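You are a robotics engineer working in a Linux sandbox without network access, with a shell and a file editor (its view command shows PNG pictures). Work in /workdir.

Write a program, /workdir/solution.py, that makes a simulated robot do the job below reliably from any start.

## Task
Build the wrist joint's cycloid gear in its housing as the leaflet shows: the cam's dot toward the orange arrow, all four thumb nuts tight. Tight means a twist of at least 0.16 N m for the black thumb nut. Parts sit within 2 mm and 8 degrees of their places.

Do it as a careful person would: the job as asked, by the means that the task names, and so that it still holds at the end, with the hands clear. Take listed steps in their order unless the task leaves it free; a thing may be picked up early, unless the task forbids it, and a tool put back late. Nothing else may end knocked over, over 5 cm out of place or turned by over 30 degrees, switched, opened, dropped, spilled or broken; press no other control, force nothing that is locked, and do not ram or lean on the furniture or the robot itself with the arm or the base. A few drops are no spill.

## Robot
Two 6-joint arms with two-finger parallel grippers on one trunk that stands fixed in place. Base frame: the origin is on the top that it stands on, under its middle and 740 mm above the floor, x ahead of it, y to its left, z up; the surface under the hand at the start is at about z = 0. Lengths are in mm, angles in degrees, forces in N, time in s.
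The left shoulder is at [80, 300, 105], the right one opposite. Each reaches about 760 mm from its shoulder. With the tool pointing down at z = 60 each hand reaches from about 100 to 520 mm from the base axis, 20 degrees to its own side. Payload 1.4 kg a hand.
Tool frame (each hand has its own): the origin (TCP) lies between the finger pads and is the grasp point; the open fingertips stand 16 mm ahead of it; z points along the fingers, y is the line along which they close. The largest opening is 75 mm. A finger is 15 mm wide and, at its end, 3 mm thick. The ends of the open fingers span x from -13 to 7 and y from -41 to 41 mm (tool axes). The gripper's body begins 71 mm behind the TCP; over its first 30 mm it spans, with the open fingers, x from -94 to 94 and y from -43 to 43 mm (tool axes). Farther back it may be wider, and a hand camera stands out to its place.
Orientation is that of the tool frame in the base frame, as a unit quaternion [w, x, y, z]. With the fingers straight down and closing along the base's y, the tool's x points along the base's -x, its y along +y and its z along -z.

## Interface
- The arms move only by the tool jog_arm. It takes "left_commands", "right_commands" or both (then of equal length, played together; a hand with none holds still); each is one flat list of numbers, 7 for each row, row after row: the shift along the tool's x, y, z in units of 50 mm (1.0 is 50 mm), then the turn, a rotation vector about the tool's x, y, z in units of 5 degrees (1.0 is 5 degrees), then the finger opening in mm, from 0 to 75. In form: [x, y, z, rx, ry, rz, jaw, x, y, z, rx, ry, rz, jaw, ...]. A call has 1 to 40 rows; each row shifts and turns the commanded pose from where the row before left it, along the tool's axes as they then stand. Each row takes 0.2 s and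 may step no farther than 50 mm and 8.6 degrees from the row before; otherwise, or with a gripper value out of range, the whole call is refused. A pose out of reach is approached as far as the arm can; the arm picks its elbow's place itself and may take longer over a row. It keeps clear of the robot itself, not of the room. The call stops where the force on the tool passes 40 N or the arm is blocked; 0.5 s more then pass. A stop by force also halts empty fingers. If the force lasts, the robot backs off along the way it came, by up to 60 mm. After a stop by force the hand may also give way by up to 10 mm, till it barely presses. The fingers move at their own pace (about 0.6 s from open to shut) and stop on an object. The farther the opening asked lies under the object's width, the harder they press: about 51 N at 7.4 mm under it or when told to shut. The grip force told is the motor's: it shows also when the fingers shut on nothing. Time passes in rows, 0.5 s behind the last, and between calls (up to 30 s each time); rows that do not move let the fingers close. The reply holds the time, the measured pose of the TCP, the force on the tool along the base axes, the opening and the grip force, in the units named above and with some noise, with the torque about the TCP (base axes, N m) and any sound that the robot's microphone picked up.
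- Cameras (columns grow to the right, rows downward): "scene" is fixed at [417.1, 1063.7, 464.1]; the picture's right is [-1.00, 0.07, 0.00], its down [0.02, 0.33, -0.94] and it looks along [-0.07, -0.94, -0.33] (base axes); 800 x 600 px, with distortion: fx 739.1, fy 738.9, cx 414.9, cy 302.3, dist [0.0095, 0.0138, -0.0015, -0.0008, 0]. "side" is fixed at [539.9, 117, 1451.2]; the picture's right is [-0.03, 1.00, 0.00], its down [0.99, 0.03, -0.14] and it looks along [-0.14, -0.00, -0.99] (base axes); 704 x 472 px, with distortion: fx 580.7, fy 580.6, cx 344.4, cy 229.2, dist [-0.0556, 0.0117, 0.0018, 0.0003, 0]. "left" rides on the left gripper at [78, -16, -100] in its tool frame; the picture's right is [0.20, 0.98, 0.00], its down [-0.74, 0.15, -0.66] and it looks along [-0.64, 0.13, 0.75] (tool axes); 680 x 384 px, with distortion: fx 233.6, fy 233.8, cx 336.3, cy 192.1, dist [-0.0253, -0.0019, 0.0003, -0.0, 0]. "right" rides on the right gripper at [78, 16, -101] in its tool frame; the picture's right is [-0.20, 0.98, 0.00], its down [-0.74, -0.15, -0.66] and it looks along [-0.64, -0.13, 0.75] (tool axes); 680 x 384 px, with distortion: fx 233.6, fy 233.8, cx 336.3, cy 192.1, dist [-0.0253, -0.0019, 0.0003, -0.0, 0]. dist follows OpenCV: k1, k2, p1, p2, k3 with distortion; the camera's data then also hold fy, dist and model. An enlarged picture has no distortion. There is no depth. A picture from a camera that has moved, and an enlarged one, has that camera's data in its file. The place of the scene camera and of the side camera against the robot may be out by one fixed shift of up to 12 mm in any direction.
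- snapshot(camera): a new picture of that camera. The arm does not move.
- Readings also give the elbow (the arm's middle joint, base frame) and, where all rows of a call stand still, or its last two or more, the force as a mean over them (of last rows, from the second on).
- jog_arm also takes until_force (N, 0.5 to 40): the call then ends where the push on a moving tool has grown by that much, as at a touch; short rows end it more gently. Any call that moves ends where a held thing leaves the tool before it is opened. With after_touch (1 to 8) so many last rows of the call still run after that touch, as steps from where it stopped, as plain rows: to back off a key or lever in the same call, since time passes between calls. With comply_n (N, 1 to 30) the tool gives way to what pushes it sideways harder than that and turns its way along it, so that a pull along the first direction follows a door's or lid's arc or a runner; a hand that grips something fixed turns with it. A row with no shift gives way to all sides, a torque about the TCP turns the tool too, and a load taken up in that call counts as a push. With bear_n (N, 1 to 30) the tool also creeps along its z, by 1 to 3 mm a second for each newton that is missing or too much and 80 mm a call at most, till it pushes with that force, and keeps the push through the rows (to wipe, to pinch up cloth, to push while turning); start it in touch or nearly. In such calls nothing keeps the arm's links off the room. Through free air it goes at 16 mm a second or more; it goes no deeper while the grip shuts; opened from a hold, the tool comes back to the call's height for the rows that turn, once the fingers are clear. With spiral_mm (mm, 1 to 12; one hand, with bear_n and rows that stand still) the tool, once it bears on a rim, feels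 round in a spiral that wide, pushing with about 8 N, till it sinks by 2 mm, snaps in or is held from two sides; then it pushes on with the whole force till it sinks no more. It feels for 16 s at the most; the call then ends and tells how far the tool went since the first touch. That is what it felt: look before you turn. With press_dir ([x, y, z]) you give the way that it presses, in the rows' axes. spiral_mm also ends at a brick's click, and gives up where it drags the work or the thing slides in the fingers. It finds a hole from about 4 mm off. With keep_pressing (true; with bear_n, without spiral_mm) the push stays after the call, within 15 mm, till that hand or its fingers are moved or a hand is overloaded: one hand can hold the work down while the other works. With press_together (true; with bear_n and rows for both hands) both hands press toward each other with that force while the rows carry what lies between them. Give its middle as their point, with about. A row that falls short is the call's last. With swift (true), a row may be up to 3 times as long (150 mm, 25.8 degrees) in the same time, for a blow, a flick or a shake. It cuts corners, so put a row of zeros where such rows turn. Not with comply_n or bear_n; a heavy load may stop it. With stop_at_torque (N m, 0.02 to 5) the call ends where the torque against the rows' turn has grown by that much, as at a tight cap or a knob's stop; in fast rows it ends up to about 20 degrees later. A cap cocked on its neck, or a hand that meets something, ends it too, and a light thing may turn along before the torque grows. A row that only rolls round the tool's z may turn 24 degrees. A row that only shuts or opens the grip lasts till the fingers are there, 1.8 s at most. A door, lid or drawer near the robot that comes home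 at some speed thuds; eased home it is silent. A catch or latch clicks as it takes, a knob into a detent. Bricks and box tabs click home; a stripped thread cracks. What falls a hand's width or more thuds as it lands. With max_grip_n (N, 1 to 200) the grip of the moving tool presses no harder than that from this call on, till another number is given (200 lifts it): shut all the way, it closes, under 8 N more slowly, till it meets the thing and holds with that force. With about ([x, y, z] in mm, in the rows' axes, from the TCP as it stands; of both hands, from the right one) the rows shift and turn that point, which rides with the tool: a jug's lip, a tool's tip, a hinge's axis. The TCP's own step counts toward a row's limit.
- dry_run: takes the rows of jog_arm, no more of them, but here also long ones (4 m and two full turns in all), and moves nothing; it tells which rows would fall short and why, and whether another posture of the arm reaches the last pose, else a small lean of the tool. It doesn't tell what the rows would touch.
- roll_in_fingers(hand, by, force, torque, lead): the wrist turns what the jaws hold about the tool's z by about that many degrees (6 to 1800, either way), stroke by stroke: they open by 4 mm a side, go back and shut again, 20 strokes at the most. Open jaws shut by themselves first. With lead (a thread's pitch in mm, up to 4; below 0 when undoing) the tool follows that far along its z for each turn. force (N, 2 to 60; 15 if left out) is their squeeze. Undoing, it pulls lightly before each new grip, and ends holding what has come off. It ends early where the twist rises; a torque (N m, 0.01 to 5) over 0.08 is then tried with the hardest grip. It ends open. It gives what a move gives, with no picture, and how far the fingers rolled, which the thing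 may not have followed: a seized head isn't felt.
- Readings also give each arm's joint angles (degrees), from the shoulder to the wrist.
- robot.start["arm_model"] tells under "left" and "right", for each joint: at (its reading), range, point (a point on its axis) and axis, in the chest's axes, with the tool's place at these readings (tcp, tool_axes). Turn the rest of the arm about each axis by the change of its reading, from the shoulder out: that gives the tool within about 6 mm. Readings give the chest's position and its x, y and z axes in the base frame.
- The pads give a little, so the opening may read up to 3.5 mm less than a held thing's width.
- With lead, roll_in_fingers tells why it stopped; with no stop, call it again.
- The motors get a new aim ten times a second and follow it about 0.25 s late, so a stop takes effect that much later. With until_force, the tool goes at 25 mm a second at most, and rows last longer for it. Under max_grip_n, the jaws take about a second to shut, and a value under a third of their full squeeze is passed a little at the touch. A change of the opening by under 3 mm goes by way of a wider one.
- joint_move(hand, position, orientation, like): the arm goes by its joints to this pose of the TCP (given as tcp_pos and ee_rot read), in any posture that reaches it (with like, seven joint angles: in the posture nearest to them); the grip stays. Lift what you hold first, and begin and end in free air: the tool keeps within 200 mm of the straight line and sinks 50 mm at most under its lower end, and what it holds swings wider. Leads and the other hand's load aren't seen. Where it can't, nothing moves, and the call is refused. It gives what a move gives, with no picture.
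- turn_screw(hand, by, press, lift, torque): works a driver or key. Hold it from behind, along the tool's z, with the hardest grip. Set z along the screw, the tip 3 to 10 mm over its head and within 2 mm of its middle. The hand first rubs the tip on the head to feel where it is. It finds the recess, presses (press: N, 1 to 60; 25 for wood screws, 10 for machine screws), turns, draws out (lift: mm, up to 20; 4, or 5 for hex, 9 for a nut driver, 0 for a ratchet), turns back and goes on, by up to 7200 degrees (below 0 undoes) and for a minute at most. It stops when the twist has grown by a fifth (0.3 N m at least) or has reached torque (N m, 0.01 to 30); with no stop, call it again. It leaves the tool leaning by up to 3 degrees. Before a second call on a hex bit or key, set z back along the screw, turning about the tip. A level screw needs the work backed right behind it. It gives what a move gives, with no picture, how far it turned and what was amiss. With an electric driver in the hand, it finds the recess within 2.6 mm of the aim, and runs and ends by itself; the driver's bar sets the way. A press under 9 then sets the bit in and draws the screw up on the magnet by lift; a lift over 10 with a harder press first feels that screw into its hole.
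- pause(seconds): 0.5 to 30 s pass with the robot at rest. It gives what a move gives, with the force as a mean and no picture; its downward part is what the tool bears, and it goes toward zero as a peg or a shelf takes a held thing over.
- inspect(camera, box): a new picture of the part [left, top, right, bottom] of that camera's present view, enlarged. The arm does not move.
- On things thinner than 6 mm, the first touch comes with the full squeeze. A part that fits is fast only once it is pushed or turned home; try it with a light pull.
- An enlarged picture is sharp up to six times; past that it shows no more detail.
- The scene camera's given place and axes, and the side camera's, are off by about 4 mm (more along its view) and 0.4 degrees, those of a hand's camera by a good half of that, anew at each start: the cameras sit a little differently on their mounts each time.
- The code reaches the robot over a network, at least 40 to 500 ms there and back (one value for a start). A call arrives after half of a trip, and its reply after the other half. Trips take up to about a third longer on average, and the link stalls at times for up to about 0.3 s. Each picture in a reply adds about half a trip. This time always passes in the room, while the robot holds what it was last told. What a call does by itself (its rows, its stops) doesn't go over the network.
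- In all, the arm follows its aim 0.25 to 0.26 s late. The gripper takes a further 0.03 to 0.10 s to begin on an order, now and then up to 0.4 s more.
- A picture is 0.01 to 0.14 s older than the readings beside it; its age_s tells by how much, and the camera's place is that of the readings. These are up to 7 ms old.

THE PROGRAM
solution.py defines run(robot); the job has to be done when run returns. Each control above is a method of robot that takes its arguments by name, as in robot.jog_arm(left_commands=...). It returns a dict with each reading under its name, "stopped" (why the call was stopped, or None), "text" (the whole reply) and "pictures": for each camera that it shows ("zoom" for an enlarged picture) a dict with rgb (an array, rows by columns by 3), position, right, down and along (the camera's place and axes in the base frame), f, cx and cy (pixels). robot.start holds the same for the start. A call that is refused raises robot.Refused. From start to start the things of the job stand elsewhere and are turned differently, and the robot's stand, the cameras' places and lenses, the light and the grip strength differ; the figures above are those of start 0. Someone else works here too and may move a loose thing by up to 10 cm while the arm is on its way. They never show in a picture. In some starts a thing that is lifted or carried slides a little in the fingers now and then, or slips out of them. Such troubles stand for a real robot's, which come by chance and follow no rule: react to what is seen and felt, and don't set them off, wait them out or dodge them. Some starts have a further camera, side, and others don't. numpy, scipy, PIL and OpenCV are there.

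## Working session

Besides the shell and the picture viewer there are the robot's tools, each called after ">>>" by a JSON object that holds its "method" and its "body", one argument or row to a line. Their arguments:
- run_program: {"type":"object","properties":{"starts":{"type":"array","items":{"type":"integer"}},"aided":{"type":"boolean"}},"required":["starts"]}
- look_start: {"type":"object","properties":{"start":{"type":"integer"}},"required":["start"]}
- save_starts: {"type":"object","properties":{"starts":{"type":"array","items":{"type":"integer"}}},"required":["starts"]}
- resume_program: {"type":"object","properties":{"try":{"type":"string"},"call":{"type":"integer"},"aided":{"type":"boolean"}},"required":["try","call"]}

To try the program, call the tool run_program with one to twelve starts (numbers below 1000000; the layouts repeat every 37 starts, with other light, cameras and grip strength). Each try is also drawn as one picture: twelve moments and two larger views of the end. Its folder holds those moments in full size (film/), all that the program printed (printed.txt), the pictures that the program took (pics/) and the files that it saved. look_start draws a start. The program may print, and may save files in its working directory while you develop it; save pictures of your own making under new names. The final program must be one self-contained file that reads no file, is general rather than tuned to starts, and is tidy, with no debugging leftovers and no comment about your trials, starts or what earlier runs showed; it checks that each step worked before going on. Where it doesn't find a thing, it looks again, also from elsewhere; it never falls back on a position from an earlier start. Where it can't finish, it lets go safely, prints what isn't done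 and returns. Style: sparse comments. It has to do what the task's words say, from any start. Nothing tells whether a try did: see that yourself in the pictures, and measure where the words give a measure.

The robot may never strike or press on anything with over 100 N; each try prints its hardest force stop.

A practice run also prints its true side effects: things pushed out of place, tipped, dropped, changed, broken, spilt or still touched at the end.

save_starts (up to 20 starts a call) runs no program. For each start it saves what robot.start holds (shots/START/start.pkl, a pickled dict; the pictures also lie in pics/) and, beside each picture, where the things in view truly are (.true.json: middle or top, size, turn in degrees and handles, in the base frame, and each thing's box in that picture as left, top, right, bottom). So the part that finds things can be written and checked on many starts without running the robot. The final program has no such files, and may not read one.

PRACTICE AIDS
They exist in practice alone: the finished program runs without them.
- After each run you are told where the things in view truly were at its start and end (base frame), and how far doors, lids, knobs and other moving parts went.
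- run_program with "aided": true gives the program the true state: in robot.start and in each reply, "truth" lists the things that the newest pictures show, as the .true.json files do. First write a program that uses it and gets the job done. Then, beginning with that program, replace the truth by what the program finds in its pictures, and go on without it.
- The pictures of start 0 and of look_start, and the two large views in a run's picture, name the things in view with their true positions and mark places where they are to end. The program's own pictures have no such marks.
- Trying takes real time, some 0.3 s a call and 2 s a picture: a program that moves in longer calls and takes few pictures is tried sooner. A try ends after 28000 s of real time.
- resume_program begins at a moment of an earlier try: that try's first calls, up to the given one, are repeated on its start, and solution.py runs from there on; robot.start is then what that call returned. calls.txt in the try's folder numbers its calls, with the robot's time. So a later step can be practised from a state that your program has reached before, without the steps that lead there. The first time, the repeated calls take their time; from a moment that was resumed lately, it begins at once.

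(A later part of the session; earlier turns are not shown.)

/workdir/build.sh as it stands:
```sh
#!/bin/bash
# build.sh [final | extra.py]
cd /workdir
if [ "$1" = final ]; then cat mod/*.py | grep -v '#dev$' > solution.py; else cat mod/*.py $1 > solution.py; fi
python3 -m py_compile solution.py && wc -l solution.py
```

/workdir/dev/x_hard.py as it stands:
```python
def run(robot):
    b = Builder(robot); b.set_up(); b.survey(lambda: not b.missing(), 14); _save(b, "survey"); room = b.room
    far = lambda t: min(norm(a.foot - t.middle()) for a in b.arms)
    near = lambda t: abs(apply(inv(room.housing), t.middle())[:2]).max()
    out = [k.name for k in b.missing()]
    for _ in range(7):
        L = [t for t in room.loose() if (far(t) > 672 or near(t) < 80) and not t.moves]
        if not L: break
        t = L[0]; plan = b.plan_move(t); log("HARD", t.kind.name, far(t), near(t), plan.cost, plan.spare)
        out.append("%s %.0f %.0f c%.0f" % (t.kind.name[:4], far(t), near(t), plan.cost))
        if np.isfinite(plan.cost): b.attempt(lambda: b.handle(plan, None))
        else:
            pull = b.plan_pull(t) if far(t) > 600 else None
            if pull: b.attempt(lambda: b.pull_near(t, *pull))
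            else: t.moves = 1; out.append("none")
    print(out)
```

```bash
cd /workdir; cat mod/75_plan.py mod/80_hands.py
```

```text
# ---------------------------------------------------------------- choosing grasps

PITCHES = np.array([-24, -12, 0, 10, 18, 26, 34, 42, 50]) * DEG
ALL_PITCHES = np.arange(-36, 53, 4) * DEG
HOVER = 42.0
SPARE_OPENING = 10.0


def grasp(tip, pitch, turn, offset=0.0):
    """The tool's pose in a level frame under a part, with the lowest corner of the fingertips at the height tip."""
    height = tip + 5 * np.cos(pitch) + 6.5 * abs(np.sin(pitch))
    return spin(2, turn) @ shift(offset, 0, height) @ spin(1, np.pi - pitch) @ shift(-0.5, 0, -11)


def stands(pose):
    return tilt_of(pose) < 30 * DEG


def footing(kind, pose):
    """The frame in which the grasps on a part are given."""
    if stands(pose):
        return pose
    heading = np.arctan2(pose[1, 2], pose[0, 2]) if tilt_of(pose) < 165 * DEG else 0.0
    return upright(*kind.waist(pose)[:2], kind.lowest(pose), heading)


def grasps(kind, pitches=PITCHES, offsets=(0,), tips=None):
    """Rows of grasps that go evenly round a standing part, and how ill each suits for setting it in."""
    count = {DISC: 7, FLANGE: 35}.get(kind, 36)
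    turns = np.arange(count) * 2 * np.pi / count
    # The disc is taken by two of its pins, as its rim has to go between the rollers.
    sides = ((0, DISC_PINS[1, 0]), (np.pi, -DISC_PINS[1, 0])) if kind is DISC else ((0, 0),)
    options, unsuited = [], []
    for (rank, tip), pitch, offset, (first, ahead) in product(enumerate(tips or kind.tips), pitches, offsets, sides):
        options.append(grasp(tip, pitch, first + turns, ahead + offset))
        # With a corner of the cover toward it, the camera still sees two edges of the housing.
        blinded = 2 * np.cos(2 * turns) ** 2 * (kind is COVER)
        unsuited.append(0.8 * rank + abs(offset) + ((pitch / DEG - (20 if kind is COVER else 10)) / 18) ** 2 + blinded)
    return np.array(options), np.array(unsuited)


def makeshift_grasps(kind, pose, rough=False):
    """Grasps for moving a part about, and how ill each suits for standing it up; rough ones come from any side."""
    if stands(pose):
        options, unsuited = grasps(kind, ALL_PITCHES, (0, -3, 3), (*kind.tips, kind.height - 5.5))
        return options, 0.3 * unsuited
    tip = max(2.5, kind.waist(pose)[2] - kind.lowest(pose) - 7)
    turns = np.arange(0, 360, 15 if rough or tilt_of(pose) > 165 * DEG else 180) * DEG
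    options = np.array([grasp(tip + rise, pitch, turns) for rise in (0, 3) for pitch in ALL_PITCHES])
    high = np.repeat([0, 1.5], len(ALL_PITCHES))[:, None]
    if rough:
        return options, high + 2 * np.sin(2 * turns) ** 2
    holds = inv(footing(kind, pose) @ options) @ pose
    left = np.min([tilt_of(grasp(0, pitch, 0) @ holds) for pitch in ALL_PITCHES[1:-1]], 0)
    return options, high + (left - left.min()) / (5 * DEG)


def backed_off(tools, distance):
    """Tool poses drawn back, halfway between upward and along the fingers."""
    return shift(*np.moveaxis(unit(UP - tools[..., :3, 2]) * distance, -1, 0)) @ tools


def alike(costs, kind):
    """For each grasp, the least cost among those that the part's symmetry makes the same."""
    count = costs.shape[-1]
    folds = kind.folds or count
    return np.tile(costs.reshape(*costs.shape[:-1], folds, count // folds).min(-2), folds)


@dataclass
class Plan:
    cost: float = np.inf
    arm: Arm = None
    thing: Thing = None
    grasp: np.ndarray = None
    direct: bool = False
    spare: float = SPARE_OPENING
    rough: bool = False


def cheapest(*plans):
    return min(plans, key=lambda plan: plan.cost, default=Plan())


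class Planner(Scout):
    def effort(self, arm, path, jaw):
        """What it costs to lead the tool along path (stages by poses)."""
        q = arm.joints(path.reshape(len(path), -1, 4, 4), 2.5 * DEG)
        cost = np.full(q.shape[1], np.inf)
        rows = np.nonzero(~np.isnan(q).any((0, 2)))[0]
        if len(rows):
            rows = rows[self.room.clearance(arm, q[0, rows], jaw, enough=2) > 0.8]
        if len(rows):
            q = q[:, rows]
            gap = np.min([self.room.clearance(arm, stage, jaw, enough=9) for stage in q[1:]], 0)
            spare = np.minimum(q - LOWEST, HIGHEST - q).min((0, 2))
            cost[rows] = (np.where(gap > 1.5, (6 / gap.clip(1.5) - 1).clip(0) * 1.5, np.inf)
                          + (q[0, :, 4] / (35 * DEG)) ** 2 + 0.4 * (q[0, :, 5] / (90 * DEG)) ** 2
                          + (1 - spare / (8 * DEG)).clip(0) + 1.5 * arm.strain(q[0]) ** 2)
        return cost.reshape(path.shape[1:-2])

    def table_effort(self, arm, tools, jaw):
        """The cost of coming down to these poses and leaving them; more where the housing blocks the view."""
        path = np.array([backed_off(tools, distance) for distance in (0, 5, 20, HOVER)])
        back = inv(self.room.housing)
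        eyes, tips = (path[-1] @ arm.mount())[..., :3, 3], (tools @ shift(z=14))[..., :3, 3]
        sight = apply(back, np.linspace(tips, eyes, 14)[1:].reshape(-1, 3))
        blind = (distance_to(HOUSING_BULK, sight) < 0).reshape(13, *tools.shape[:-2]).any(0)
        return self.effort(arm, path, jaw) + 3.5 * blind

    def take_effort(self, thing, options, spare):
        tools, jaw = footing(thing.kind, thing.pose) @ options, thing.kind.width + spare
        if thing.on_table():
            return np.array([self.table_effort(arm, tools, jaw) for arm in self.arms])
        return np.array([self.seat_effort(arm, tools, jaw, HOVER) for arm in self.arms])

    def seat_effort(self, arm, tools, jaw, rise):
        return self.effort(arm, np.array([shift(z=z) @ tools for z in (0, 4, rise / 3, rise * 2 / 3, rise)]), jaw)

    def free_spots(self, arm, thing, count):
        """Places of the table, seen to be bare, where a part may be put down within easy reach."""
        room = self.room
        gaps = np.full(len(self.cells), 45.0)
        solids = [f[:2] for f in room.fixtures()] + [(t.kind.shape, t.pose) for t in room.loose() if t is not thing]
        for shape, pose in solids:
            gaps = np.minimum(gaps, distance_to(shape, apply(inv(pose), self.cells + 3 * UP)) - thing.kind.radius)
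        beside = distance_to(HOUSING_BULK, apply(inv(room.housing), self.cells + 3 * UP)) - thing.kind.radius
        gaps = np.minimum(gaps, beside - 25)
        home = min(self.arms, key=lambda other: norm(other.foot - room.housing[:3, 3]))
        score = gaps / 12 - norm(self.cells - thing.middle(), axis=1) / 250
        score -= ((norm(self.cells - home.foot, axis=1) - 330) / 150) ** 2
        score -= ((norm(self.cells - arm.foot, axis=1) - 400) / 220) ** 2
        score[~self.bare | (gaps < 10) | (self.cells[:, 0] < 60)] = -np.inf
        spots = []
        while len(spots) < count and np.isfinite(score.max()):
            spots.append(self.cells[score.argmax()])
            score[norm(self.cells - spots[-1], axis=1) < 70] = -np.inf
        return spots

    def best_of(self, thing, options, costs, direct=False, spare=SPARE_OPENING, rough=False):
        costs = costs + thing.misses * self.rng.uniform(0, 3, costs.shape)
        arm, row, column = np.unravel_index(costs.argmin(), costs.shape)
        return Plan(costs.min(), self.arms[arm], thing, options[row, column], direct, spare, rough)

    def plan_move(self, thing):
        """The best way to take a part up so as to put it down elsewhere on the table."""
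        plan = Plan()
        if stands(thing.pose):
            options, unsuited = grasps(thing.kind)
            plan = self.best_of(thing, options, self.take_effort(thing, options, SPARE_OPENING) + 0.2 * unsuited)
        options, unsuited = makeshift_grasps(thing.kind, thing.pose)
        for spare, extra in ((SPARE_OPENING, 1), (6, 4)):
            if plan.cost > extra + 5:
                costs = self.take_effort(thing, options, spare) + unsuited + extra
                plan = cheapest(plan, self.best_of(thing, options, costs, spare=spare))
        if plan.cost > 9 and not stands(thing.pose) and thing.kind.radius < 20:
            options, unsuited = makeshift_grasps(thing.kind, thing.pose, True)
            costs = self.take_effort(thing, options, 12) + unsuited + 8 + 3 * thing.moves
            plan = cheapest(plan, self.best_of(thing, options, costs, spare=12, rough=True))
        return plan

    def plan(self, thing, seat):
        """The best way to bring a part to its seat: at once, or by way of another place on the table."""
        kind = thing.kind
        options, unsuited = grasps(kind)
        target = self.room.housing @ kind.seats[seat]
        fit = np.array([self.seat_effort(arm, target @ options, kind.width + 5, hover_height(kind, seat))
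                        + (norm(arm.foot - target[:3, 3]) / 450) ** 3 for arm in self.arms])
        fit = alike(fit, kind) + unsuited
        plan, detour = Plan(), fit.min() + 3.5 + 3 * thing.moves
        if stands(thing.pose):
            plan = self.best_of(thing, options, self.take_effort(thing, options, SPARE_OPENING) + fit, True)
        if plan.cost > detour:
            move = self.plan_move(thing)
            move.cost += detour
            plan = cheapest(plan, move)
        return plan


def hover_height(kind, seat):
    """How far over its seat a part is clear of all that stands on the housing."""
    return (BEARING.mouth if kind in (BEARING, COVER, NUT) else STUD_TOP) + 9 - kind.seats[seat][2, 3]


# ---------------------------------------------------------------- taking up and putting down

def turned_like(pose, model, kind):
    """Of the poses that a part's symmetry makes the same, the one turned most like the model."""
    if kind in (ROLLER, BEARING) and pose[:3, 2] @ model[:3, 2] < 0:
        pose = pose @ shift(z=kind.height) @ spin(0, np.pi)
    turn = yaw_of(inv(pose) @ model)
    return pose @ spin(2, turn - wrap(turn, 2 * np.pi / kind.folds) if kind.folds else turn)


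class Handler(Planner):
    def sight(self, arm, thing, tool):
        """Comes to a pose over a part and measures it; None if it is no longer where it was."""
        kind, room = thing.kind, self.room
        points = cage(thing.pose, kind.radius * 0.65, kind.height)
        screens = room.screens(arm, thing, near=points[0])
        q, looker = self.vantage(arm, tool, points, screens, 0.9), arm
        by_housing = norm(thing.middle() - room.housing[:3, 3]) < 150
        blind = by_housing and self.in_view(arm, q[None], points, arm.jaw, screens).mean() < 0.55
        if blind:
            looker = self.take_outlook(points, screens)
        else:
            self.go(arm, q)
        self.notice(looker)
        if thing not in room.things:
            return None
        pose = self.measure(looker, thing)
        if pose is None:
            self.lose(thing)
            return None
        if blind:
            correction = room.housing @ inv(self.look_at_housing(looker, room.housing))
            pose = correction @ pose
            ray = kind.middle(pose) - (correction @ looker.camera())[:3, 3]
            pose = shift(*-ray * thing.on_table() * kind.lowest(pose) / ray[2]) @ pose
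        moved = step_of(inv(footing(kind, thing.pose)) @ footing(kind, pose))
        log("sight", kind.name, arm.name, "blind" * blind, "q", arm.q / DEG, "moved", moved / [DEG, DEG, DEG, 1, 1, 1], "lag", (arm.aimed() - arm.q) / DEG)  #dev
        thing.pose = shift(z=-kind.lowest(pose) * thing.on_table()) @ pose
        if norm(moved[3:5]) + 50 * norm(moved[:3]) > 14:
            return None
        if abs(arm.aimed() - arm.joints(tool)).max() > DEG:
            self.go(arm, arm.joints(tool), 15.0 if blind else 10.0)
        return self.look_at_housing(arm, room.housing) @ inv(room.housing) @ pose if blind else pose

    def measure(self, arm, thing):
        """The pose in which a loose part shows from here, on the table or astray on the housing; None if not there."""
        kind = thing.kind
        if thing.on_table():
            pose = self.identify(arm, [kind], thing.middle(), 12, thing)[1]
            if pose is None:
                return None
            floor = kind.lowest(pose)
            return turned_like(shift(z=np.clip(floor, -4, 4) - floor) @ pose, thing.pose, kind)
        others = self.room.screens(arm, thing)
        picture = arm.zoom(cage(thing.pose, kind.radius + 9, kind.height))
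        guesses = scan(picture, kind.shape, tilted(thing.pose, 6 * DEG), 6, others, size=130)[:5]
        fit = best_fit(picture, kind.shape, guesses, [0.1, 0.1, 0.1, 2, 2, 2], 1.5, others, thing.pose)
        log("  astray", kind.name, fit.quality, fit.count, show("astray", picture, (kind.shape, fit.pose, others)))  #dev
        return turned_like(fit.pose, thing.pose, kind) if fit.quality > 0.6 else None

    def pick(self, plan):
        """Takes up a part; False if things do not stand as the plan took them to."""
        arm, thing, kind = plan.arm, plan.thing, plan.thing.kind
        on_table = thing.on_table()

        def above(tool, distance):
            return backed_off(tool, distance) if on_table else shift(z=distance) @ tool

        arm.jaw = kind.width + plan.spare
        pose = self.sight(arm, thing, above(footing(kind, thing.pose) @ plan.grasp, HOVER))
        if pose is None:
            return False
        goal = footing(kind, pose) @ plan.grasp
        on_map = arm.joints(footing(kind, thing.pose) @ plan.grasp)
        if np.isnan(arm.joints(goal) + on_map).any() or self.room.clearance(arm, on_map, arm.jaw) < 0:
            return False
        arm.steer(above(goal, 16))
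        if plan.spare < SPARE_OPENING or arm.strain(on_map) > 0.3:
            for distance in (16, 3):
                arm.settle(above(goal, distance), 1.0)
                seen = self.measure(arm, thing)
                if seen is not None and norm(step_of(inv(pose) @ seen)[:3]) < 15 * DEG:
                    log("  again", (seen - pose)[:3, 3])  #dev
                    pose, goal = seen, footing(kind, seen) @ plan.grasp
                arm.nudge(above(goal, 3))
        else:
            arm.steer(above(goal, 3))
        arm.settle(goal)
        log("  at", (inv(goal) @ arm.tool())[:3, 3], "lag", (arm.aimed() - arm.q) / DEG)  #dev
        arm.grip((min(kind.width, kind.height) if plan.rough else kind.width) - 8)
        log("  width", arm.width, (inv(goal) @ arm.tool())[:3, 3])  #dev
        if not arm.holds() or arm.width > kind.width + (8 if plan.rough else 3):
            arm.grip(max(kind.width, arm.width) + plan.spare)
            arm.steer(above(goal, HOVER))
            return False
        arm.load, arm.hold = thing, inv(arm.tool()) @ pose
        arm.hold = shift(y=-kind.waist(arm.hold)[1]) @ arm.hold
        arm.first_hold = None if plan.rough else arm.hold
        arm.steer(above(goal, 20))
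        arm.nudge(above(goal, HOVER))
        self.study_hold(arm)
        return True

    def study_hold(self, arm):
        """Measures how the part sits in the fingers."""
        kind, expected = arm.load.kind, arm.held_pose()
        if not arm.holds():
            raise Trouble(f"the {kind.name} has left the fingers")
        if arm.first_hold is None:
            return
        picture = arm.zoom(cage(expected, kind.radius + 5, kind.height))
        closing = np.outer(arm.hold[1, :3], arm.hold[1, :3])
        pivot = apply(inv(arm.hold), [0, 0, 11])
        lever = np.block([[np.eye(3), np.zeros((3, 3))], [np.cross(pivot, np.eye(3)).T, np.eye(3)]])

        def doubt(size):
            turns = (0.3 * DEG) ** 2 * np.eye(3) + (size * DEG) ** 2 * (closing + np.diag([0, 0, 1.5]))
            shifts = size ** 2 * (np.eye(3) - closing) + 0.4 ** 2 * closing
            return lever @ block_diag(turns, shifts) @ lever.T

        others = self.room.screens(arm, arm.load, near=expected[:3, 3])
        guesses = scan(picture, kind.shape, [expected], 2.5, others, size=160) + [(0, expected)]
        fit = best_fit(picture, kind.shape, guesses, doubt(1.2), 1.0, others, arm.tool() @ arm.first_hold)
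        if fit.count < 35:
            return
        if fit.quality < 0.8:
            about = arm.tool() @ shift(z=11)
            poses = [about @ spin(1, tilt * DEG) @ inv(about) @ expected @ spin(2, yaw * DEG)
                     for tilt in range(-30, 31, 5) for yaw in ((0, -6, 6) if kind.folds else (0,))]
            guesses = scan(picture, kind.shape, poses, 9, others, size=120)[:6]
            other = best_fit(picture, kind.shape, guesses, doubt(5), 2.0, others)
            if other.quality > max(0.7, fit.quality + 0.08):
                fit, arm.first_hold = other, inv(arm.tool()) @ other.pose
                log("  SLID", step_of(inv(expected) @ other.pose) / [DEG, DEG, DEG, 1, 1, 1])  #dev
        log("  hold", kind.name, fit.quality, fit.count, (inv(arm.tool()) @ fit.pose - arm.first_hold)[:3, 3], step_of(inv(arm.tool() @ arm.first_hold) @ fit.pose)[:3] / DEG, show("hold", picture, (kind.shape, fit.pose, others)))  #dev
        if fit.quality > 0.6:
            arm.hold = inv(arm.tool()) @ fit.pose

    def let_go(self, arm, pose, spare):
        thing = arm.load
        thing.pose, arm.load = pose, None
        arm.grip(thing.kind.width + spare)

    def put_down(self, arm):
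        """Puts the held part on a free place of the table, as upright as the arm can."""
        thing, kind = arm.load, arm.load.kind
        self.notice(arm)
        axis = arm.hold[:3, 2]
        pitches = wrap(np.arctan2(-axis[0], -axis[2]) + np.arange(0, 360, 4) * DEG)
        tools = spin(1, np.pi - pitches[abs(pitches - 6 * DEG) < 58 * DEG])
        tilts = tilt_of(tools @ arm.hold)
        middles = (tools @ arm.hold @ shift(z=kind.height / 2))[:, :3, 3]
        tools = shift(-middles[:, 0], -middles[:, 1], -kind.lowest(tools @ arm.hold)) @ tools
        drops = (2.5 - np.min([(tools @ shift(x, 0, 16))[:, 2, 3] for x in (-5.5, 7)], 0)).clip(0)
        tools = np.array([[shift(*spot) @ upright(0, 0, drops, heading * DEG) @ tools for heading in range(0, 360, 20)]
                          for spot in self.free_spots(arm, thing, 6)])
        if tools.size == 0:
            raise Trouble(f"there is no room for the {kind.name}")
        costs = self.table_effort(arm, tools, kind.width + SPARE_OPENING) + drops / 2 + tilts / (4 * DEG)
        costs += 0.4 * np.arange(len(tools))[:, None, None]
        if not np.isfinite(costs.min()):
            raise Trouble(f"there is no way to put the {kind.name} down")
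        goal = tools[np.unravel_index(costs.argmin(), costs.shape)]
        planned = goal @ arm.hold
        self.go(arm, arm.joints(backed_off(goal, HOVER)))
        self.study_hold(arm)
        goal = shift(z=max(0, -kind.lowest(goal @ arm.hold))) @ goal
        arm.steer(backed_off(goal, 12))
        arm.nudge(shift(z=-2) @ goal, 4)
        log("  put", kind.name, planned[:3, 3], tilt_of(planned) / DEG, "off", (arm.tool() - goal)[:3, 3])  #dev
        tilt = min((0, *kind.lies), key=lambda rest: abs(rest * DEG - tilt_of(planned)))
        rest = kind.resting(kind.middle(planned), tilt * DEG, np.arctan2(planned[1, 2], planned[0, 2]))
        self.let_go(arm, rest @ spin(2, yaw_of(inv(rest) @ planned)), SPARE_OPENING)
        thing.moves += 1
        arm.steer(backed_off(goal, HOVER))

    def plan_pull(self, thing):
        """An arm, a pose that lays its shut fingers on a part's far edge, and a shift that brings the part nearer."""
        kind, room, middle = thing.kind, self.room, thing.middle()
        arm = min(self.arms, key=lambda other: norm(other.foot - middle))
        out = np.arctan2(*(middle - arm.foot)[1::-1])
        points = apply(thing.pose, kind.shape.samples[:, :3])
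        points = points[norm(points - middle, axis=1) < 30]
        rolls = (-105, -90, -75, -60, 60, 75, 90, 105)
        heading, pitch, roll, bite = np.array(list(product(range(-36, 37, 4), range(43, 74, 3), rolls, (8, 5)))).T
        edges = points[(points @ np.c_[polar(0.3, out + heading * DEG), np.ones(len(heading))].T).argmax(0)]
        tools = (upright(*edges.T, out + heading * DEG) @ spin(1, np.pi - pitch * DEG) @ upright(0, 0, bite - 16, roll * DEG)
                 @ shift(np.interp(abs(roll), (75, 90, 105), (-6, 0, 7)), np.sign(roll) * (3 + bite / 7)))
        costs = ((pitch - 40) / 10) ** 2 + 8 - bite + abs(abs(roll) - 90) / 15
        room.things.remove(thing)
        costs += self.effort(arm, np.array([shift(z=z) @ tools for z in (-1, 0, 18, HOVER)]), 0)
        order = np.argsort(costs)[:25]
        solids = [f[:2] for f in room.fixtures()] + [(t.kind.shape, t.pose) for t in room.things]
        best = (np.inf, arm, None, None)
        for length, aside in product((85, 50), range(-45, 46, 15)):
            pull = np.r_[polar(-length, out + aside * DEG), 0]
            way = np.linspace(0, pull, 9)[1:] + np.r_[middle[:2], 3]
            if all(distance_to(shape, apply(inv(pose), way)).min() > kind.radius + 4 for shape, pose in solids):
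                path = np.array([shift(*pull * part - UP) @ tools[order] for part in np.linspace(0, 1, 5)])
                total = costs[order] + self.effort(arm, path, 0) + ((aside - heading[order]) / 10) ** 2 - length / 15
                best = min(best, (total.min(), arm, tools[order][total.argmin()], pull), key=lambda option: option[0])
        room.things.append(thing)
        return best[1:] if np.isfinite(best[0]) else None

    def pull_near(self, thing, arm, tool, pull):
        """Draws a part that lies beyond grasp over the table."""
        arm.jaw, hook = 0.0, shift(*-thing.middle()) @ tool
        pose = self.sight(arm, thing, shift(z=HOVER) @ tool)
        if pose is None:
            return
        for rise in (18, 8):
            goal = shift(*thing.kind.middle(pose) + rise * UP) @ hook
            arm.nudge(goal)
            arm.settle(goal, 1.5)
            seen = self.measure(arm, thing)
            log("  hook", tilt_of(hook) / DEG, None if seen is None else (seen - pose)[:3, 3], arm.q / DEG)  #dev
            pose = pose if seen is None else seen
        tool = shift(*thing.kind.middle(pose)) @ hook
        arm.settle(shift(z=4) @ tool, 1.0)
        path = arm.joints(np.array([shift(*pull * part - 6 * UP) @ tool for part in np.linspace(0, 1, 8)]))
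        if np.isnan(path).any():
            raise Trouble(f"the {thing.kind.name} is out of reach")
        path += arm.aimed() - arm.q
        arm.move(path[:1], 4)
        log("  press", (arm.tool() - tool)[:3, 3], arm.force, show("press", arm.zoom(cage(pose, 30, 20))))  #dev
        arm.move(path[1:], 5)
        log("  pulled", (arm.tool() - tool)[:3, 3], arm.force, pull, show("pulled", arm.zoom(cage(shift(*pull) @ pose, 30, 20))))  #dev
        thing.pose = shift(*(arm.tool() - tool)[:2, 3]) @ thing.pose
        arm.nudge(shift(z=HOVER) @ arm.tool())
        self.notice(arm)
```

```bash
cd /workdir; cat mod/85_fitting.py mod/90_job.py
```

```text
# ---------------------------------------------------------------- setting parts in

# Where to aim beside the seat on each try: toward the camera and across, in units of the part's leeway.
TRIALS = [(0, 0), (0, 0), (1, 0), (-1, 0), (0, 1), (0, -1), (1.8, 0), (-1.8, 0), (1, 1), (-1, -1), (1, -1), (-1, 1)]
TIGHT = 0.2
STROKE_STEP = 8 * DEG
NUT_OPENING = NUT.width + 16


class Fitter(Handler):
    def press_home(self, arm, seated, level):
        """Lowers the held part with a light push; tells how far it stays up."""
        lag = arm.aimed() - arm.q
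        while True:
            depth = max(level - 12, -4.5)
            path = arm.joints(seated @ shift(z=[(level + depth) / 2, depth]) @ inv(arm.hold)) + lag
            if np.isnan(path).any():
                raise Trouble(f"the {arm.name} arm cannot reach the seat")
            arm.move(path, 6)
            log("    push", depth, step_of(inv(seated) @ arm.held_pose()) / [DEG, DEG, DEG, 1, 1, 1], arm.force)  #dev
            before, level = level, (inv(seated) @ arm.held_pose())[2, 3]
            if before - level < 2 or (level < 1.8 and depth < -4):
                return level

    def set_in(self, arm, seat):
        """Lines the held part up over its seat by eye and pushes it home; False if it is badly held for that."""
        kind, room = arm.load.kind, self.room
        folds, rise = kind.folds or 36, hover_height(kind, seat)
        places = kind.seats[seat] @ spin(2, np.arange(folds) * 2 * np.pi / folds)
        costs = self.seat_effort(arm, room.housing @ places @ inv(arm.hold), kind.width + 5, rise)
        if not np.isfinite(costs.min()):
            return False
        place = places[costs.argmin()]
        gate = kind.mouth + 2.5 - place[2, 3]
        hover = shift(z=rise) @ room.housing @ place @ inv(arm.hold)
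        self.go(arm, self.vantage(arm, hover, apply(room.housing, HOUSING.samples[::3, :3]), [], 0.35))
        log("set", kind.name, seat, arm.name, "q", arm.q / DEG, "cost", costs.min(), "aside", (arm.tool() - hover)[:3, 3])  #dev
        self.study_hold(arm)
        housing = first_seen = self.look_at_housing(arm, room.housing)
        if norm((arm.tool() - hover)[:2, 3]) > 15:
            self.go(arm, arm.joints(hover), 8.0)
        toward = inv(room.housing @ place) @ arm.camera()
        toward = spin(2, np.arctan2(toward[1, 3], toward[0, 3]))
        for trial in TRIALS:
            aside = shift(*apply(toward, [1.1 * trial[0], 1.1 * trial[1], 0]))
            for look in range(5):
                miss = step_of(inv(housing @ place @ aside) @ arm.held_pose())
                log("  miss", miss / [DEG, DEG, DEG, 1, 1, 1], "lag", (arm.aimed() - arm.q) / DEG)  #dev
                if miss[5] < gate + 3 and norm(miss[3:5]) + abs(miss[2]) * kind.radius * bool(kind.folds) < 0.7 + 0.2 * look:
                    break
                goal = housing @ place @ aside @ shift(z=gate + 6 * (miss[5] > gate + 16)) @ inv(arm.hold)
                if np.isnan(arm.joints(goal)).any():
                    return False
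                if miss[5] > gate + 10:
                    arm.nudge(shift(z=3) @ goal)
                arm.settle(goal, 0.6, arm.hold[:3, 3])
                self.study_hold(arm)
                housing = self.look_at_housing(arm, first_seen, 0.35 if kind is COVER else 0.7)
            if self.press_home(arm, housing @ place @ aside, gate) < 2.5:
                log("SEATED", kind.name, TRIALS.index(trial), (inv(housing @ place) @ arm.held_pose())[:3, 3])  #dev
                self.release(arm, seat, housing, place)
                return True
            log("STUCK", kind.name, trial)  #dev
            arm.nudge(housing @ place @ shift(z=gate + 4) @ inv(arm.hold))
            self.study_hold(arm)
            housing = self.look_at_housing(arm, first_seen, 0.35 if kind is COVER else 0.7)
        return False

    def release(self, arm, seat, housing, place):
        """Lets go of a part in its seat, and looks whether it stays there as it should."""
        thing, kind, room = arm.load, arm.load.kind, self.room
        tool = housing @ place @ inv(arm.hold)
        self.let_go(arm, room.housing @ place, 7)
        thing.seat = seat
        arm.steer(shift(z=min(hover_height(kind, seat), 20)) @ tool)
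        arm.steer(shift(z=max(hover_height(kind, seat), 35)) @ tool)
        if kind is COVER:
            miss = inv(housing) @ self.look_at_housing(arm, housing, 2.0)
        else:
            miss = self.misfit(arm, thing, self.look_at_housing(arm, housing))
        log("SITS", kind.name, None if miss is None else step_of(miss) / [DEG, DEG, DEG, 1, 1, 1])  #dev
        if miss is None:
            self.lose(thing)
        elif norm(miss[:3, 3]) > 2.3 or tilt_of(miss) > 4 * DEG:
            thing.seat, thing.pose = None, thing.pose @ miss

    def misfit(self, arm, thing, housing):
        """How a built-in part stands against its pose on the map; None if it does not show."""
        kind, seen = thing.kind, housing @ inv(self.room.housing)
        others = [(HOUSING, housing)] + [(t.kind.shape, seen @ t.pose) for t in self.room.built() if t is not thing]
        expected = seen @ thing.pose
        picture = arm.zoom(cage(expected @ shift(z=-5), kind.radius + 4, kind.height + 14))
        guesses = [(0, expected @ shift(z=z)) for z in (0, -2, 2, 4, 7, 11, 15)]
        fit = best_fit(picture, kind.shape, guesses, [0.02, 0.02, 0.1, 0.6, 0.6, 5], 1.2, others, expected)
        log("  misfit", kind.name, fit.quality, fit.count, show("sits", picture, (kind.shape, fit.pose, others)))  #dev
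        return inv(expected) @ fit.pose if fit.quality > 0.55 else None

    # ---- parts that fell on the housing

    def search_gear(self, kind):
        """Looks over the housing from several sides for a missing part."""
        room, spent = self.room, []
        for _ in range(3):
            arm = self.take_outlook(cage(room.housing @ shift(z=20), 55, 30), [f[:2] for f in room.fixtures()], spent)
            spent.append(arm.camera()[:3, 3])
            self.notice(arm)
            if kind not in self.missing():
                return
            housing = self.look_at_housing(arm, room.housing)
            pose = self.find_on_gear(arm, kind, housing)
            if pose is not None:
                thing = Thing(kind, room.housing @ inv(housing) @ pose)
                room.things.append(thing)
                return self.take_as_seated(thing)

    def find_on_gear(self, arm, kind, housing):
        room, seen = self.room, housing @ inv(self.room.housing)
        parts = [(t.kind, seen @ t.pose) for t in room.things if norm(t.middle() - housing[:3, 3]) < 170]
        others = [(HOUSING, housing)] + [(other.shape, pose) for other, pose in parts]
        picture = arm.zoom(cage(housing, 130 if kind is COVER else 88, 65))
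        eye = picture.place[:3, 3]
        if kind is COVER:
            fit = max((fit_fallen(picture, kind, apply(housing, z * UP), 75, []) for z in (35, 62)), key=merit)
            log("  fallen", kind.name, fit.quality, fit.count, show("fallen", picture, (kind.shape, fit.pose)))  #dev
            return fit.pose if fit.quality > 0.65 else None
        mask = colours(picture, arm.tone)[kind.colour]
        v, u = np.nonzero(mask)
        spots = picture.on_level(np.c_[u, v], housing[2, 3] + 1) if len(u) else np.zeros((0, 3))
        over = solid(boxes=[([-70, -70, 0], [70, 70, 60])]).hides(apply(inv(housing), spots), apply(inv(housing), eye))
        mask[v, u] = over & unhidden(picture, spots, [(o.shape, pose) for o, pose in parts if o.colour == kind.colour])
        pixel = norm(eye - housing[:3, 3]) / picture.f
        mask = cv2.morphologyEx(mask.astype("u1"), cv2.MORPH_OPEN, np.ones((int(1.5 / pixel) + 1,) * 2, "u1"))
        mask = cv2.morphologyEx(mask, cv2.MORPH_CLOSE, np.ones((int(kind.radius / 2 / pixel) + 1,) * 2, "u1"))
        for centre, _, _ in sorted(patches(mask, 0.3 * (kind.radius / pixel) ** 2), key=lambda patch: -patch[1])[:3]:
            ray = np.vstack([picture.on_level([centre], housing[2, 3] + z) for z in range(75, -20, -2)])
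            gaps = np.min([distance_to(shape, apply(inv(pose), ray)) for shape, pose in others], 0)
            middle = ray[(gaps < min(kind.radius, kind.height / 2)).argmax() or -1]
            close = arm.zoom(cage(shift(*middle - 12 * UP), 1.7 * kind.radius + 8, 24))
            fit = fit_fallen(close, kind, middle, 5 + kind.radius / 2, [])
            fit = refine([close], kind.shape, fit.pose, [0.1, 0.1, 0.1, 4, 4, 4], 1.0, others)
            log("  fallen", kind.name, fit.quality, fit.count, apply(inv(housing), kind.middle(fit.pose)), tilt_of(fit.pose) / DEG, apply(inv(housing), middle), show("fallen", close, (kind.shape, fit.pose, others)))  #dev
            if fit.quality > 0.7 and well_seen(close, kind, fit):
                return fit.pose
        return None

    def take_as_seated(self, thing):
        """Counts a part as built in if it has dropped into a free seat."""
        kind, room = thing.kind, self.room
        for seat in set(range(len(kind.seats))) - {t.seat for t in room.built(kind)}:
            place = room.housing @ kind.seats[seat]
            pose = turned_like(thing.pose, place, kind)
            miss = step_of(inv(place) @ pose)
            if norm(miss[3:5]) < 2 and abs(miss[5]) < 3 and norm(miss[:3]) < 6 * DEG:
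                thing.seat, thing.pose = seat, place

    # ---- the thumb nuts

    def widest_stroke(self, thing):
        """The arm and the row of grasps, in clockwise order, that turn a nut farthest in one go."""
        turns, best = -STROKE_STEP * np.arange(90), (0.0, None, None)
        for arm, pitch in product(self.arms, (4, 11, 18, 26, 34)):
            options = grasp(NUT.tips[0], pitch * DEG, turns)
            q = arm.joints(np.array([thing.pose @ shift(z=z) @ options for z in (0, -9, 25)]), 4 * DEG)
            fine = ~np.isnan(q).any((0, 2))
            if fine.any():
                fine[fine] = self.room.clearance(arm, q[0, fine], NUT_OPENING, enough=4) > 2
            first = 0
            for k in range(len(turns)):
                if not fine[k] or (k > first and abs(q[0, k] - q[0, k - 1]).max() > 3 * STROKE_STEP):
                    first = k + 1
                    continue
                score = (k - first) * (1 - 0.005 * abs(pitch - 11)) * (1 - norm(arm.foot - thing.middle()) / 2000)
                best = max(best, (score, arm, options[first:k + 1]), key=lambda option: option[0])
        if best[0] < 2:
            raise Trouble("a thumb nut cannot be turned")
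        return best[1:]

    def tighten(self, thing):
        """Runs a nut down its stud, stroke by stroke, till it bears on the cover and takes the twist."""
        room, (arm, options) = self.room, self.widest_stroke(thing)
        log("tighten", thing.seat, arm.name, len(options))  #dev
        arm.jaw, housing = NUT_OPENING, room.housing
        self.go(arm, arm.joints(shift(z=25) @ thing.pose @ options[0]))
        twisted = False
        for _ in range(int(14 * 2 * np.pi / STROKE_STEP / len(options))):
            housing = self.look_at_housing(arm, housing)
            miss = self.misfit(arm, thing, housing)
            if miss is None:
                raise Trouble("a thumb nut does not show on its stud")
            thing.pose = thing.pose @ shift(z=miss[2, 3])
            level = thing.pose[2, 3] - PLATE_HEIGHT - NUT_SEAT
            log("NUT", level, miss[:2, 3], twisted)  #dev
            pose = housing @ inv(room.housing) @ thing.pose
            if twisted and level < 1.8:
                thing.tight = True
                arm.steer(shift(z=35) @ arm.tool())
                return
            arm.steer(pose @ options[0])
            arm.settle(pose @ options[0], 1.0)
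            arm.grip(NUT.width - 8)
            done, twisted = self.stroke(arm, pose, options, level)
            arm.grip(NUT_OPENING)
            back = arm.joints(pose @ shift(z=1) @ options[done::-1])
            arm.play(back[~np.isnan(back[:, 0])])
            arm.trim_aim()
        raise Trouble("a thumb nut does not come tight")

    def stroke(self, arm, pose, options, level):
        """Turns the gripped nut, slowly where it may meet the cover; tells how far, and whether it came tight."""
        path = arm.joints(pose @ shift(z=-3) @ options)
        if np.isnan(path).any() or not arm.holds():
            raise Trouble("a thumb nut is not gripped")
        free = int((level - 1.5) / THREAD_PITCH * 2 * np.pi / STROKE_STEP)
        done, twists = 0, [0.0]
        while done < len(path) - 1:
            last = min(max(free, done + (1 if twists[-1] > TIGHT / 2 else 2)), len(path) - 1)
            arm.play(path[done + 1:last + 1])
            done = last
            log("    turn", done, arm.torque, arm.width, (inv(pose @ options[done]) @ arm.tool())[:3, 3], (arm.aimed() - arm.q) / DEG)  #dev
            if done < free and arm.torque[2] < 0.3:
                arm.drags.append(arm.torque[2])
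            twists.append(arm.torque[2] - np.median(arm.drags[-9:]))
            if min(twists[-2:]) > TIGHT:
                return done, True
        return done, False


# ---------------------------------------------------------------- the job

class Builder(Fitter):
    def handle(self, plan, seat):
        thing = plan.thing
        thing.misses += 1
        if self.pick(plan):
            thing.misses = 0
            if not (plan.direct and self.set_in(plan.arm, seat)):
                self.lift(plan.arm)
                self.put_down(plan.arm)
        elif thing.misses > 3 and thing in self.room.things:
            self.lose(thing)

    def work_on(self, kind, seat):
        """Takes one step toward filling a seat."""
        room = self.room
        if self.fallen:
            return self.search_gear(self.fallen.pop())
        self.survey(lambda: room.loose(kind), 10)
        if not room.loose(kind):
            self.dismissed, self.fallen = [], [kind]
            raise Trouble(f"no {kind.name} is to be seen")
        plan = Plan()
        things = sorted(room.loose(kind), key=lambda t: (t.on_table(), norm(t.middle() - room.housing[:3, 3])))
        for thing in things:
            plan = cheapest(plan, self.plan(thing, seat))
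            if plan.cost < 12 or (np.isfinite(plan.cost) and not thing.on_table()):
                break
        log("PLAN", kind.name, seat, plan.cost, plan.direct, plan.spare)  #dev
        if np.isfinite(plan.cost):
            return self.handle(plan, seat)
        for thing in things:
            if min(norm(arm.foot - thing.middle()) for arm in self.arms) > 600:
                pull = self.plan_pull(thing)
                if pull:
                    return self.pull_near(thing, *pull)
            for other in room.loose():
                if other is not thing and norm(other.middle() - thing.middle()) < other.kind.radius + 75:
                    plan = cheapest(plan, self.plan_move(other))
        if not np.isfinite(plan.cost):
            for thing in things:
                self.lose(thing)
            raise Trouble(f"no {kind.name} can be got at")
        self.handle(plan, seat)

    def clear_nuts_from_housing(self):
        """Moves away the nuts that could hardly be got at once the cover is on."""
        room = self.room
        self.survey(lambda: len(room.loose(NUT)) >= len(NUT.seats), 6)
        for thing in room.loose(NUT):
            if thing in room.things and norm(thing.middle() - room.housing[:3, 3]) < 190:
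                room.things.append(Thing(COVER, room.housing @ COVER.seats[0], 0))
                later = self.plan_move(thing).cost
                room.things.pop()
                plan = self.plan_move(thing)
                if later > plan.cost + 3:
                    self.handle(plan, None)

    def lift(self, arm):
        """Raises the hand till it, and what it holds, is clear of things nearby."""
        for rise in (40, 25, 12):
            if self.room.clearance(arm, arm.q, max(arm.jaw, arm.width), arm.cargo())[0] > 8:
                return
            if not np.isnan(arm.joints(shift(z=rise) @ arm.tool())).any():
                arm.nudge(shift(z=rise) @ arm.tool())

    def recover(self):
        """Gets both hands empty and into free air."""
        for arm in self.arms:
            if arm.load:
                with suppress(Trouble):
                    arm.grip(arm.jaw)
                if not arm.holds():
                    thing, arm.load = arm.load, None
                    thing.pose = arm.tool() @ arm.hold
                    self.lose(thing)
            elif arm.width > arm.jaw + 2:
                arm.grip(arm.width + SPARE_OPENING)
            self.lift(arm)
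            if arm.load:
                self.put_down(arm)

    def attempt(self, step):
        """Clears up after any earlier mishap and runs a step; tells whether it went through."""
        try:
            self.recover()
            step()
            return True
        except Trouble as trouble:
            print(f"Mishap: {trouble}.")
            log("TROUBLE", trouble)  #dev
            return False

    def persist(self, step, done, tries):
        for _ in range(tries):
            if done():
                return
            self.attempt(step)
        if not done():
            raise Trouble("it did not work in several tries")

    def fill(self, kind):
        for seat in range(len(kind.seats)):
            self.persist(lambda: self.work_on(kind, seat), lambda: any(t.seat == seat for t in self.room.built(kind)), 14)

    def build(self):
        self.survey(lambda: not self.missing(), 14)
        _save(self, "survey")  #dev
        for kind in KINDS:
            if kind is COVER:
                self.attempt(self.clear_nuts_from_housing)
            self.fill(kind)
            _save(self, kind.name.split()[-1])  #dev
        for nut in self.room.built(NUT):
            self.persist(lambda: self.tighten(nut), lambda: nut.tight, 4)

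    def stand_back(self):
        for arm in self.arms:
            self.go(arm, arm.rest)

    def undone(self):
        left = [f"{len(kind.seats) - len(self.room.built(kind))} x {kind.name} not set in"
                for kind in KINDS if len(self.room.built(kind)) < len(kind.seats)]
        loose = len(NUT.seats) - sum(nut.tight for nut in self.room.built(NUT))
        return left + [f"{loose} x thumb nut not tight"] * bool(loose)


def run(robot):
    builder = Builder(robot)
    try:
        builder.set_up()
        builder.build()
    except Trouble as trouble:
        print(f"Stopping: {trouble}.")
    any(builder.attempt(builder.stand_back) for _ in range(3))
    print("Not done: " + ", ".join(builder.undone()) + "." if builder.undone() else "The gear is built.")
```

```bash
cd /workdir; ./build.sh dev/x_hard.py; cat dev/x_lib.py; cat /tmp/ed.py; ls runs | tail -20
```

```text
2341 solution.py
def _load(robot,path):
    d,arms,room,things=_p.load(open(path,'rb')); s=Builder.__new__(Builder); s.__dict__.update(d); s.arms=[]
    for a in arms:
        arm=Arm.__new__(Arm); arm.__dict__.update(a); arm.robot=robot; s.arms.append(arm)
        arm.lens=Picture(robot.snapshot(camera=arm.name)['pictures'][arm.name])
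    s.room=Room(s.arms); s.room.__dict__.update(room)
    s.room.things=[Thing(next(k for k in KINDS if k.name==n),p,seat) for n,p,seat in things]
    return s
def sub(f,a,b,n=1):
    f='/workdir/mod/'+[x for x in __import__('os').listdir('/workdir/mod') if x.startswith(str(f))][0]
    s=open(f).read(); assert s.count(a)>=1,(f,a); assert n==0 or s.count(a)==1,('many',a); open(f,'w').write(s.replace(a,b))
012_start4
012_start6
012_start7
013_start7
014_start7
015_start7
016_start18
016_start28
016_start32
016_start34
016_start5
016_start7
017_start18
017_start21
017_start23
017_start28
017_start32
017_start34
017_start36
017_start5
```

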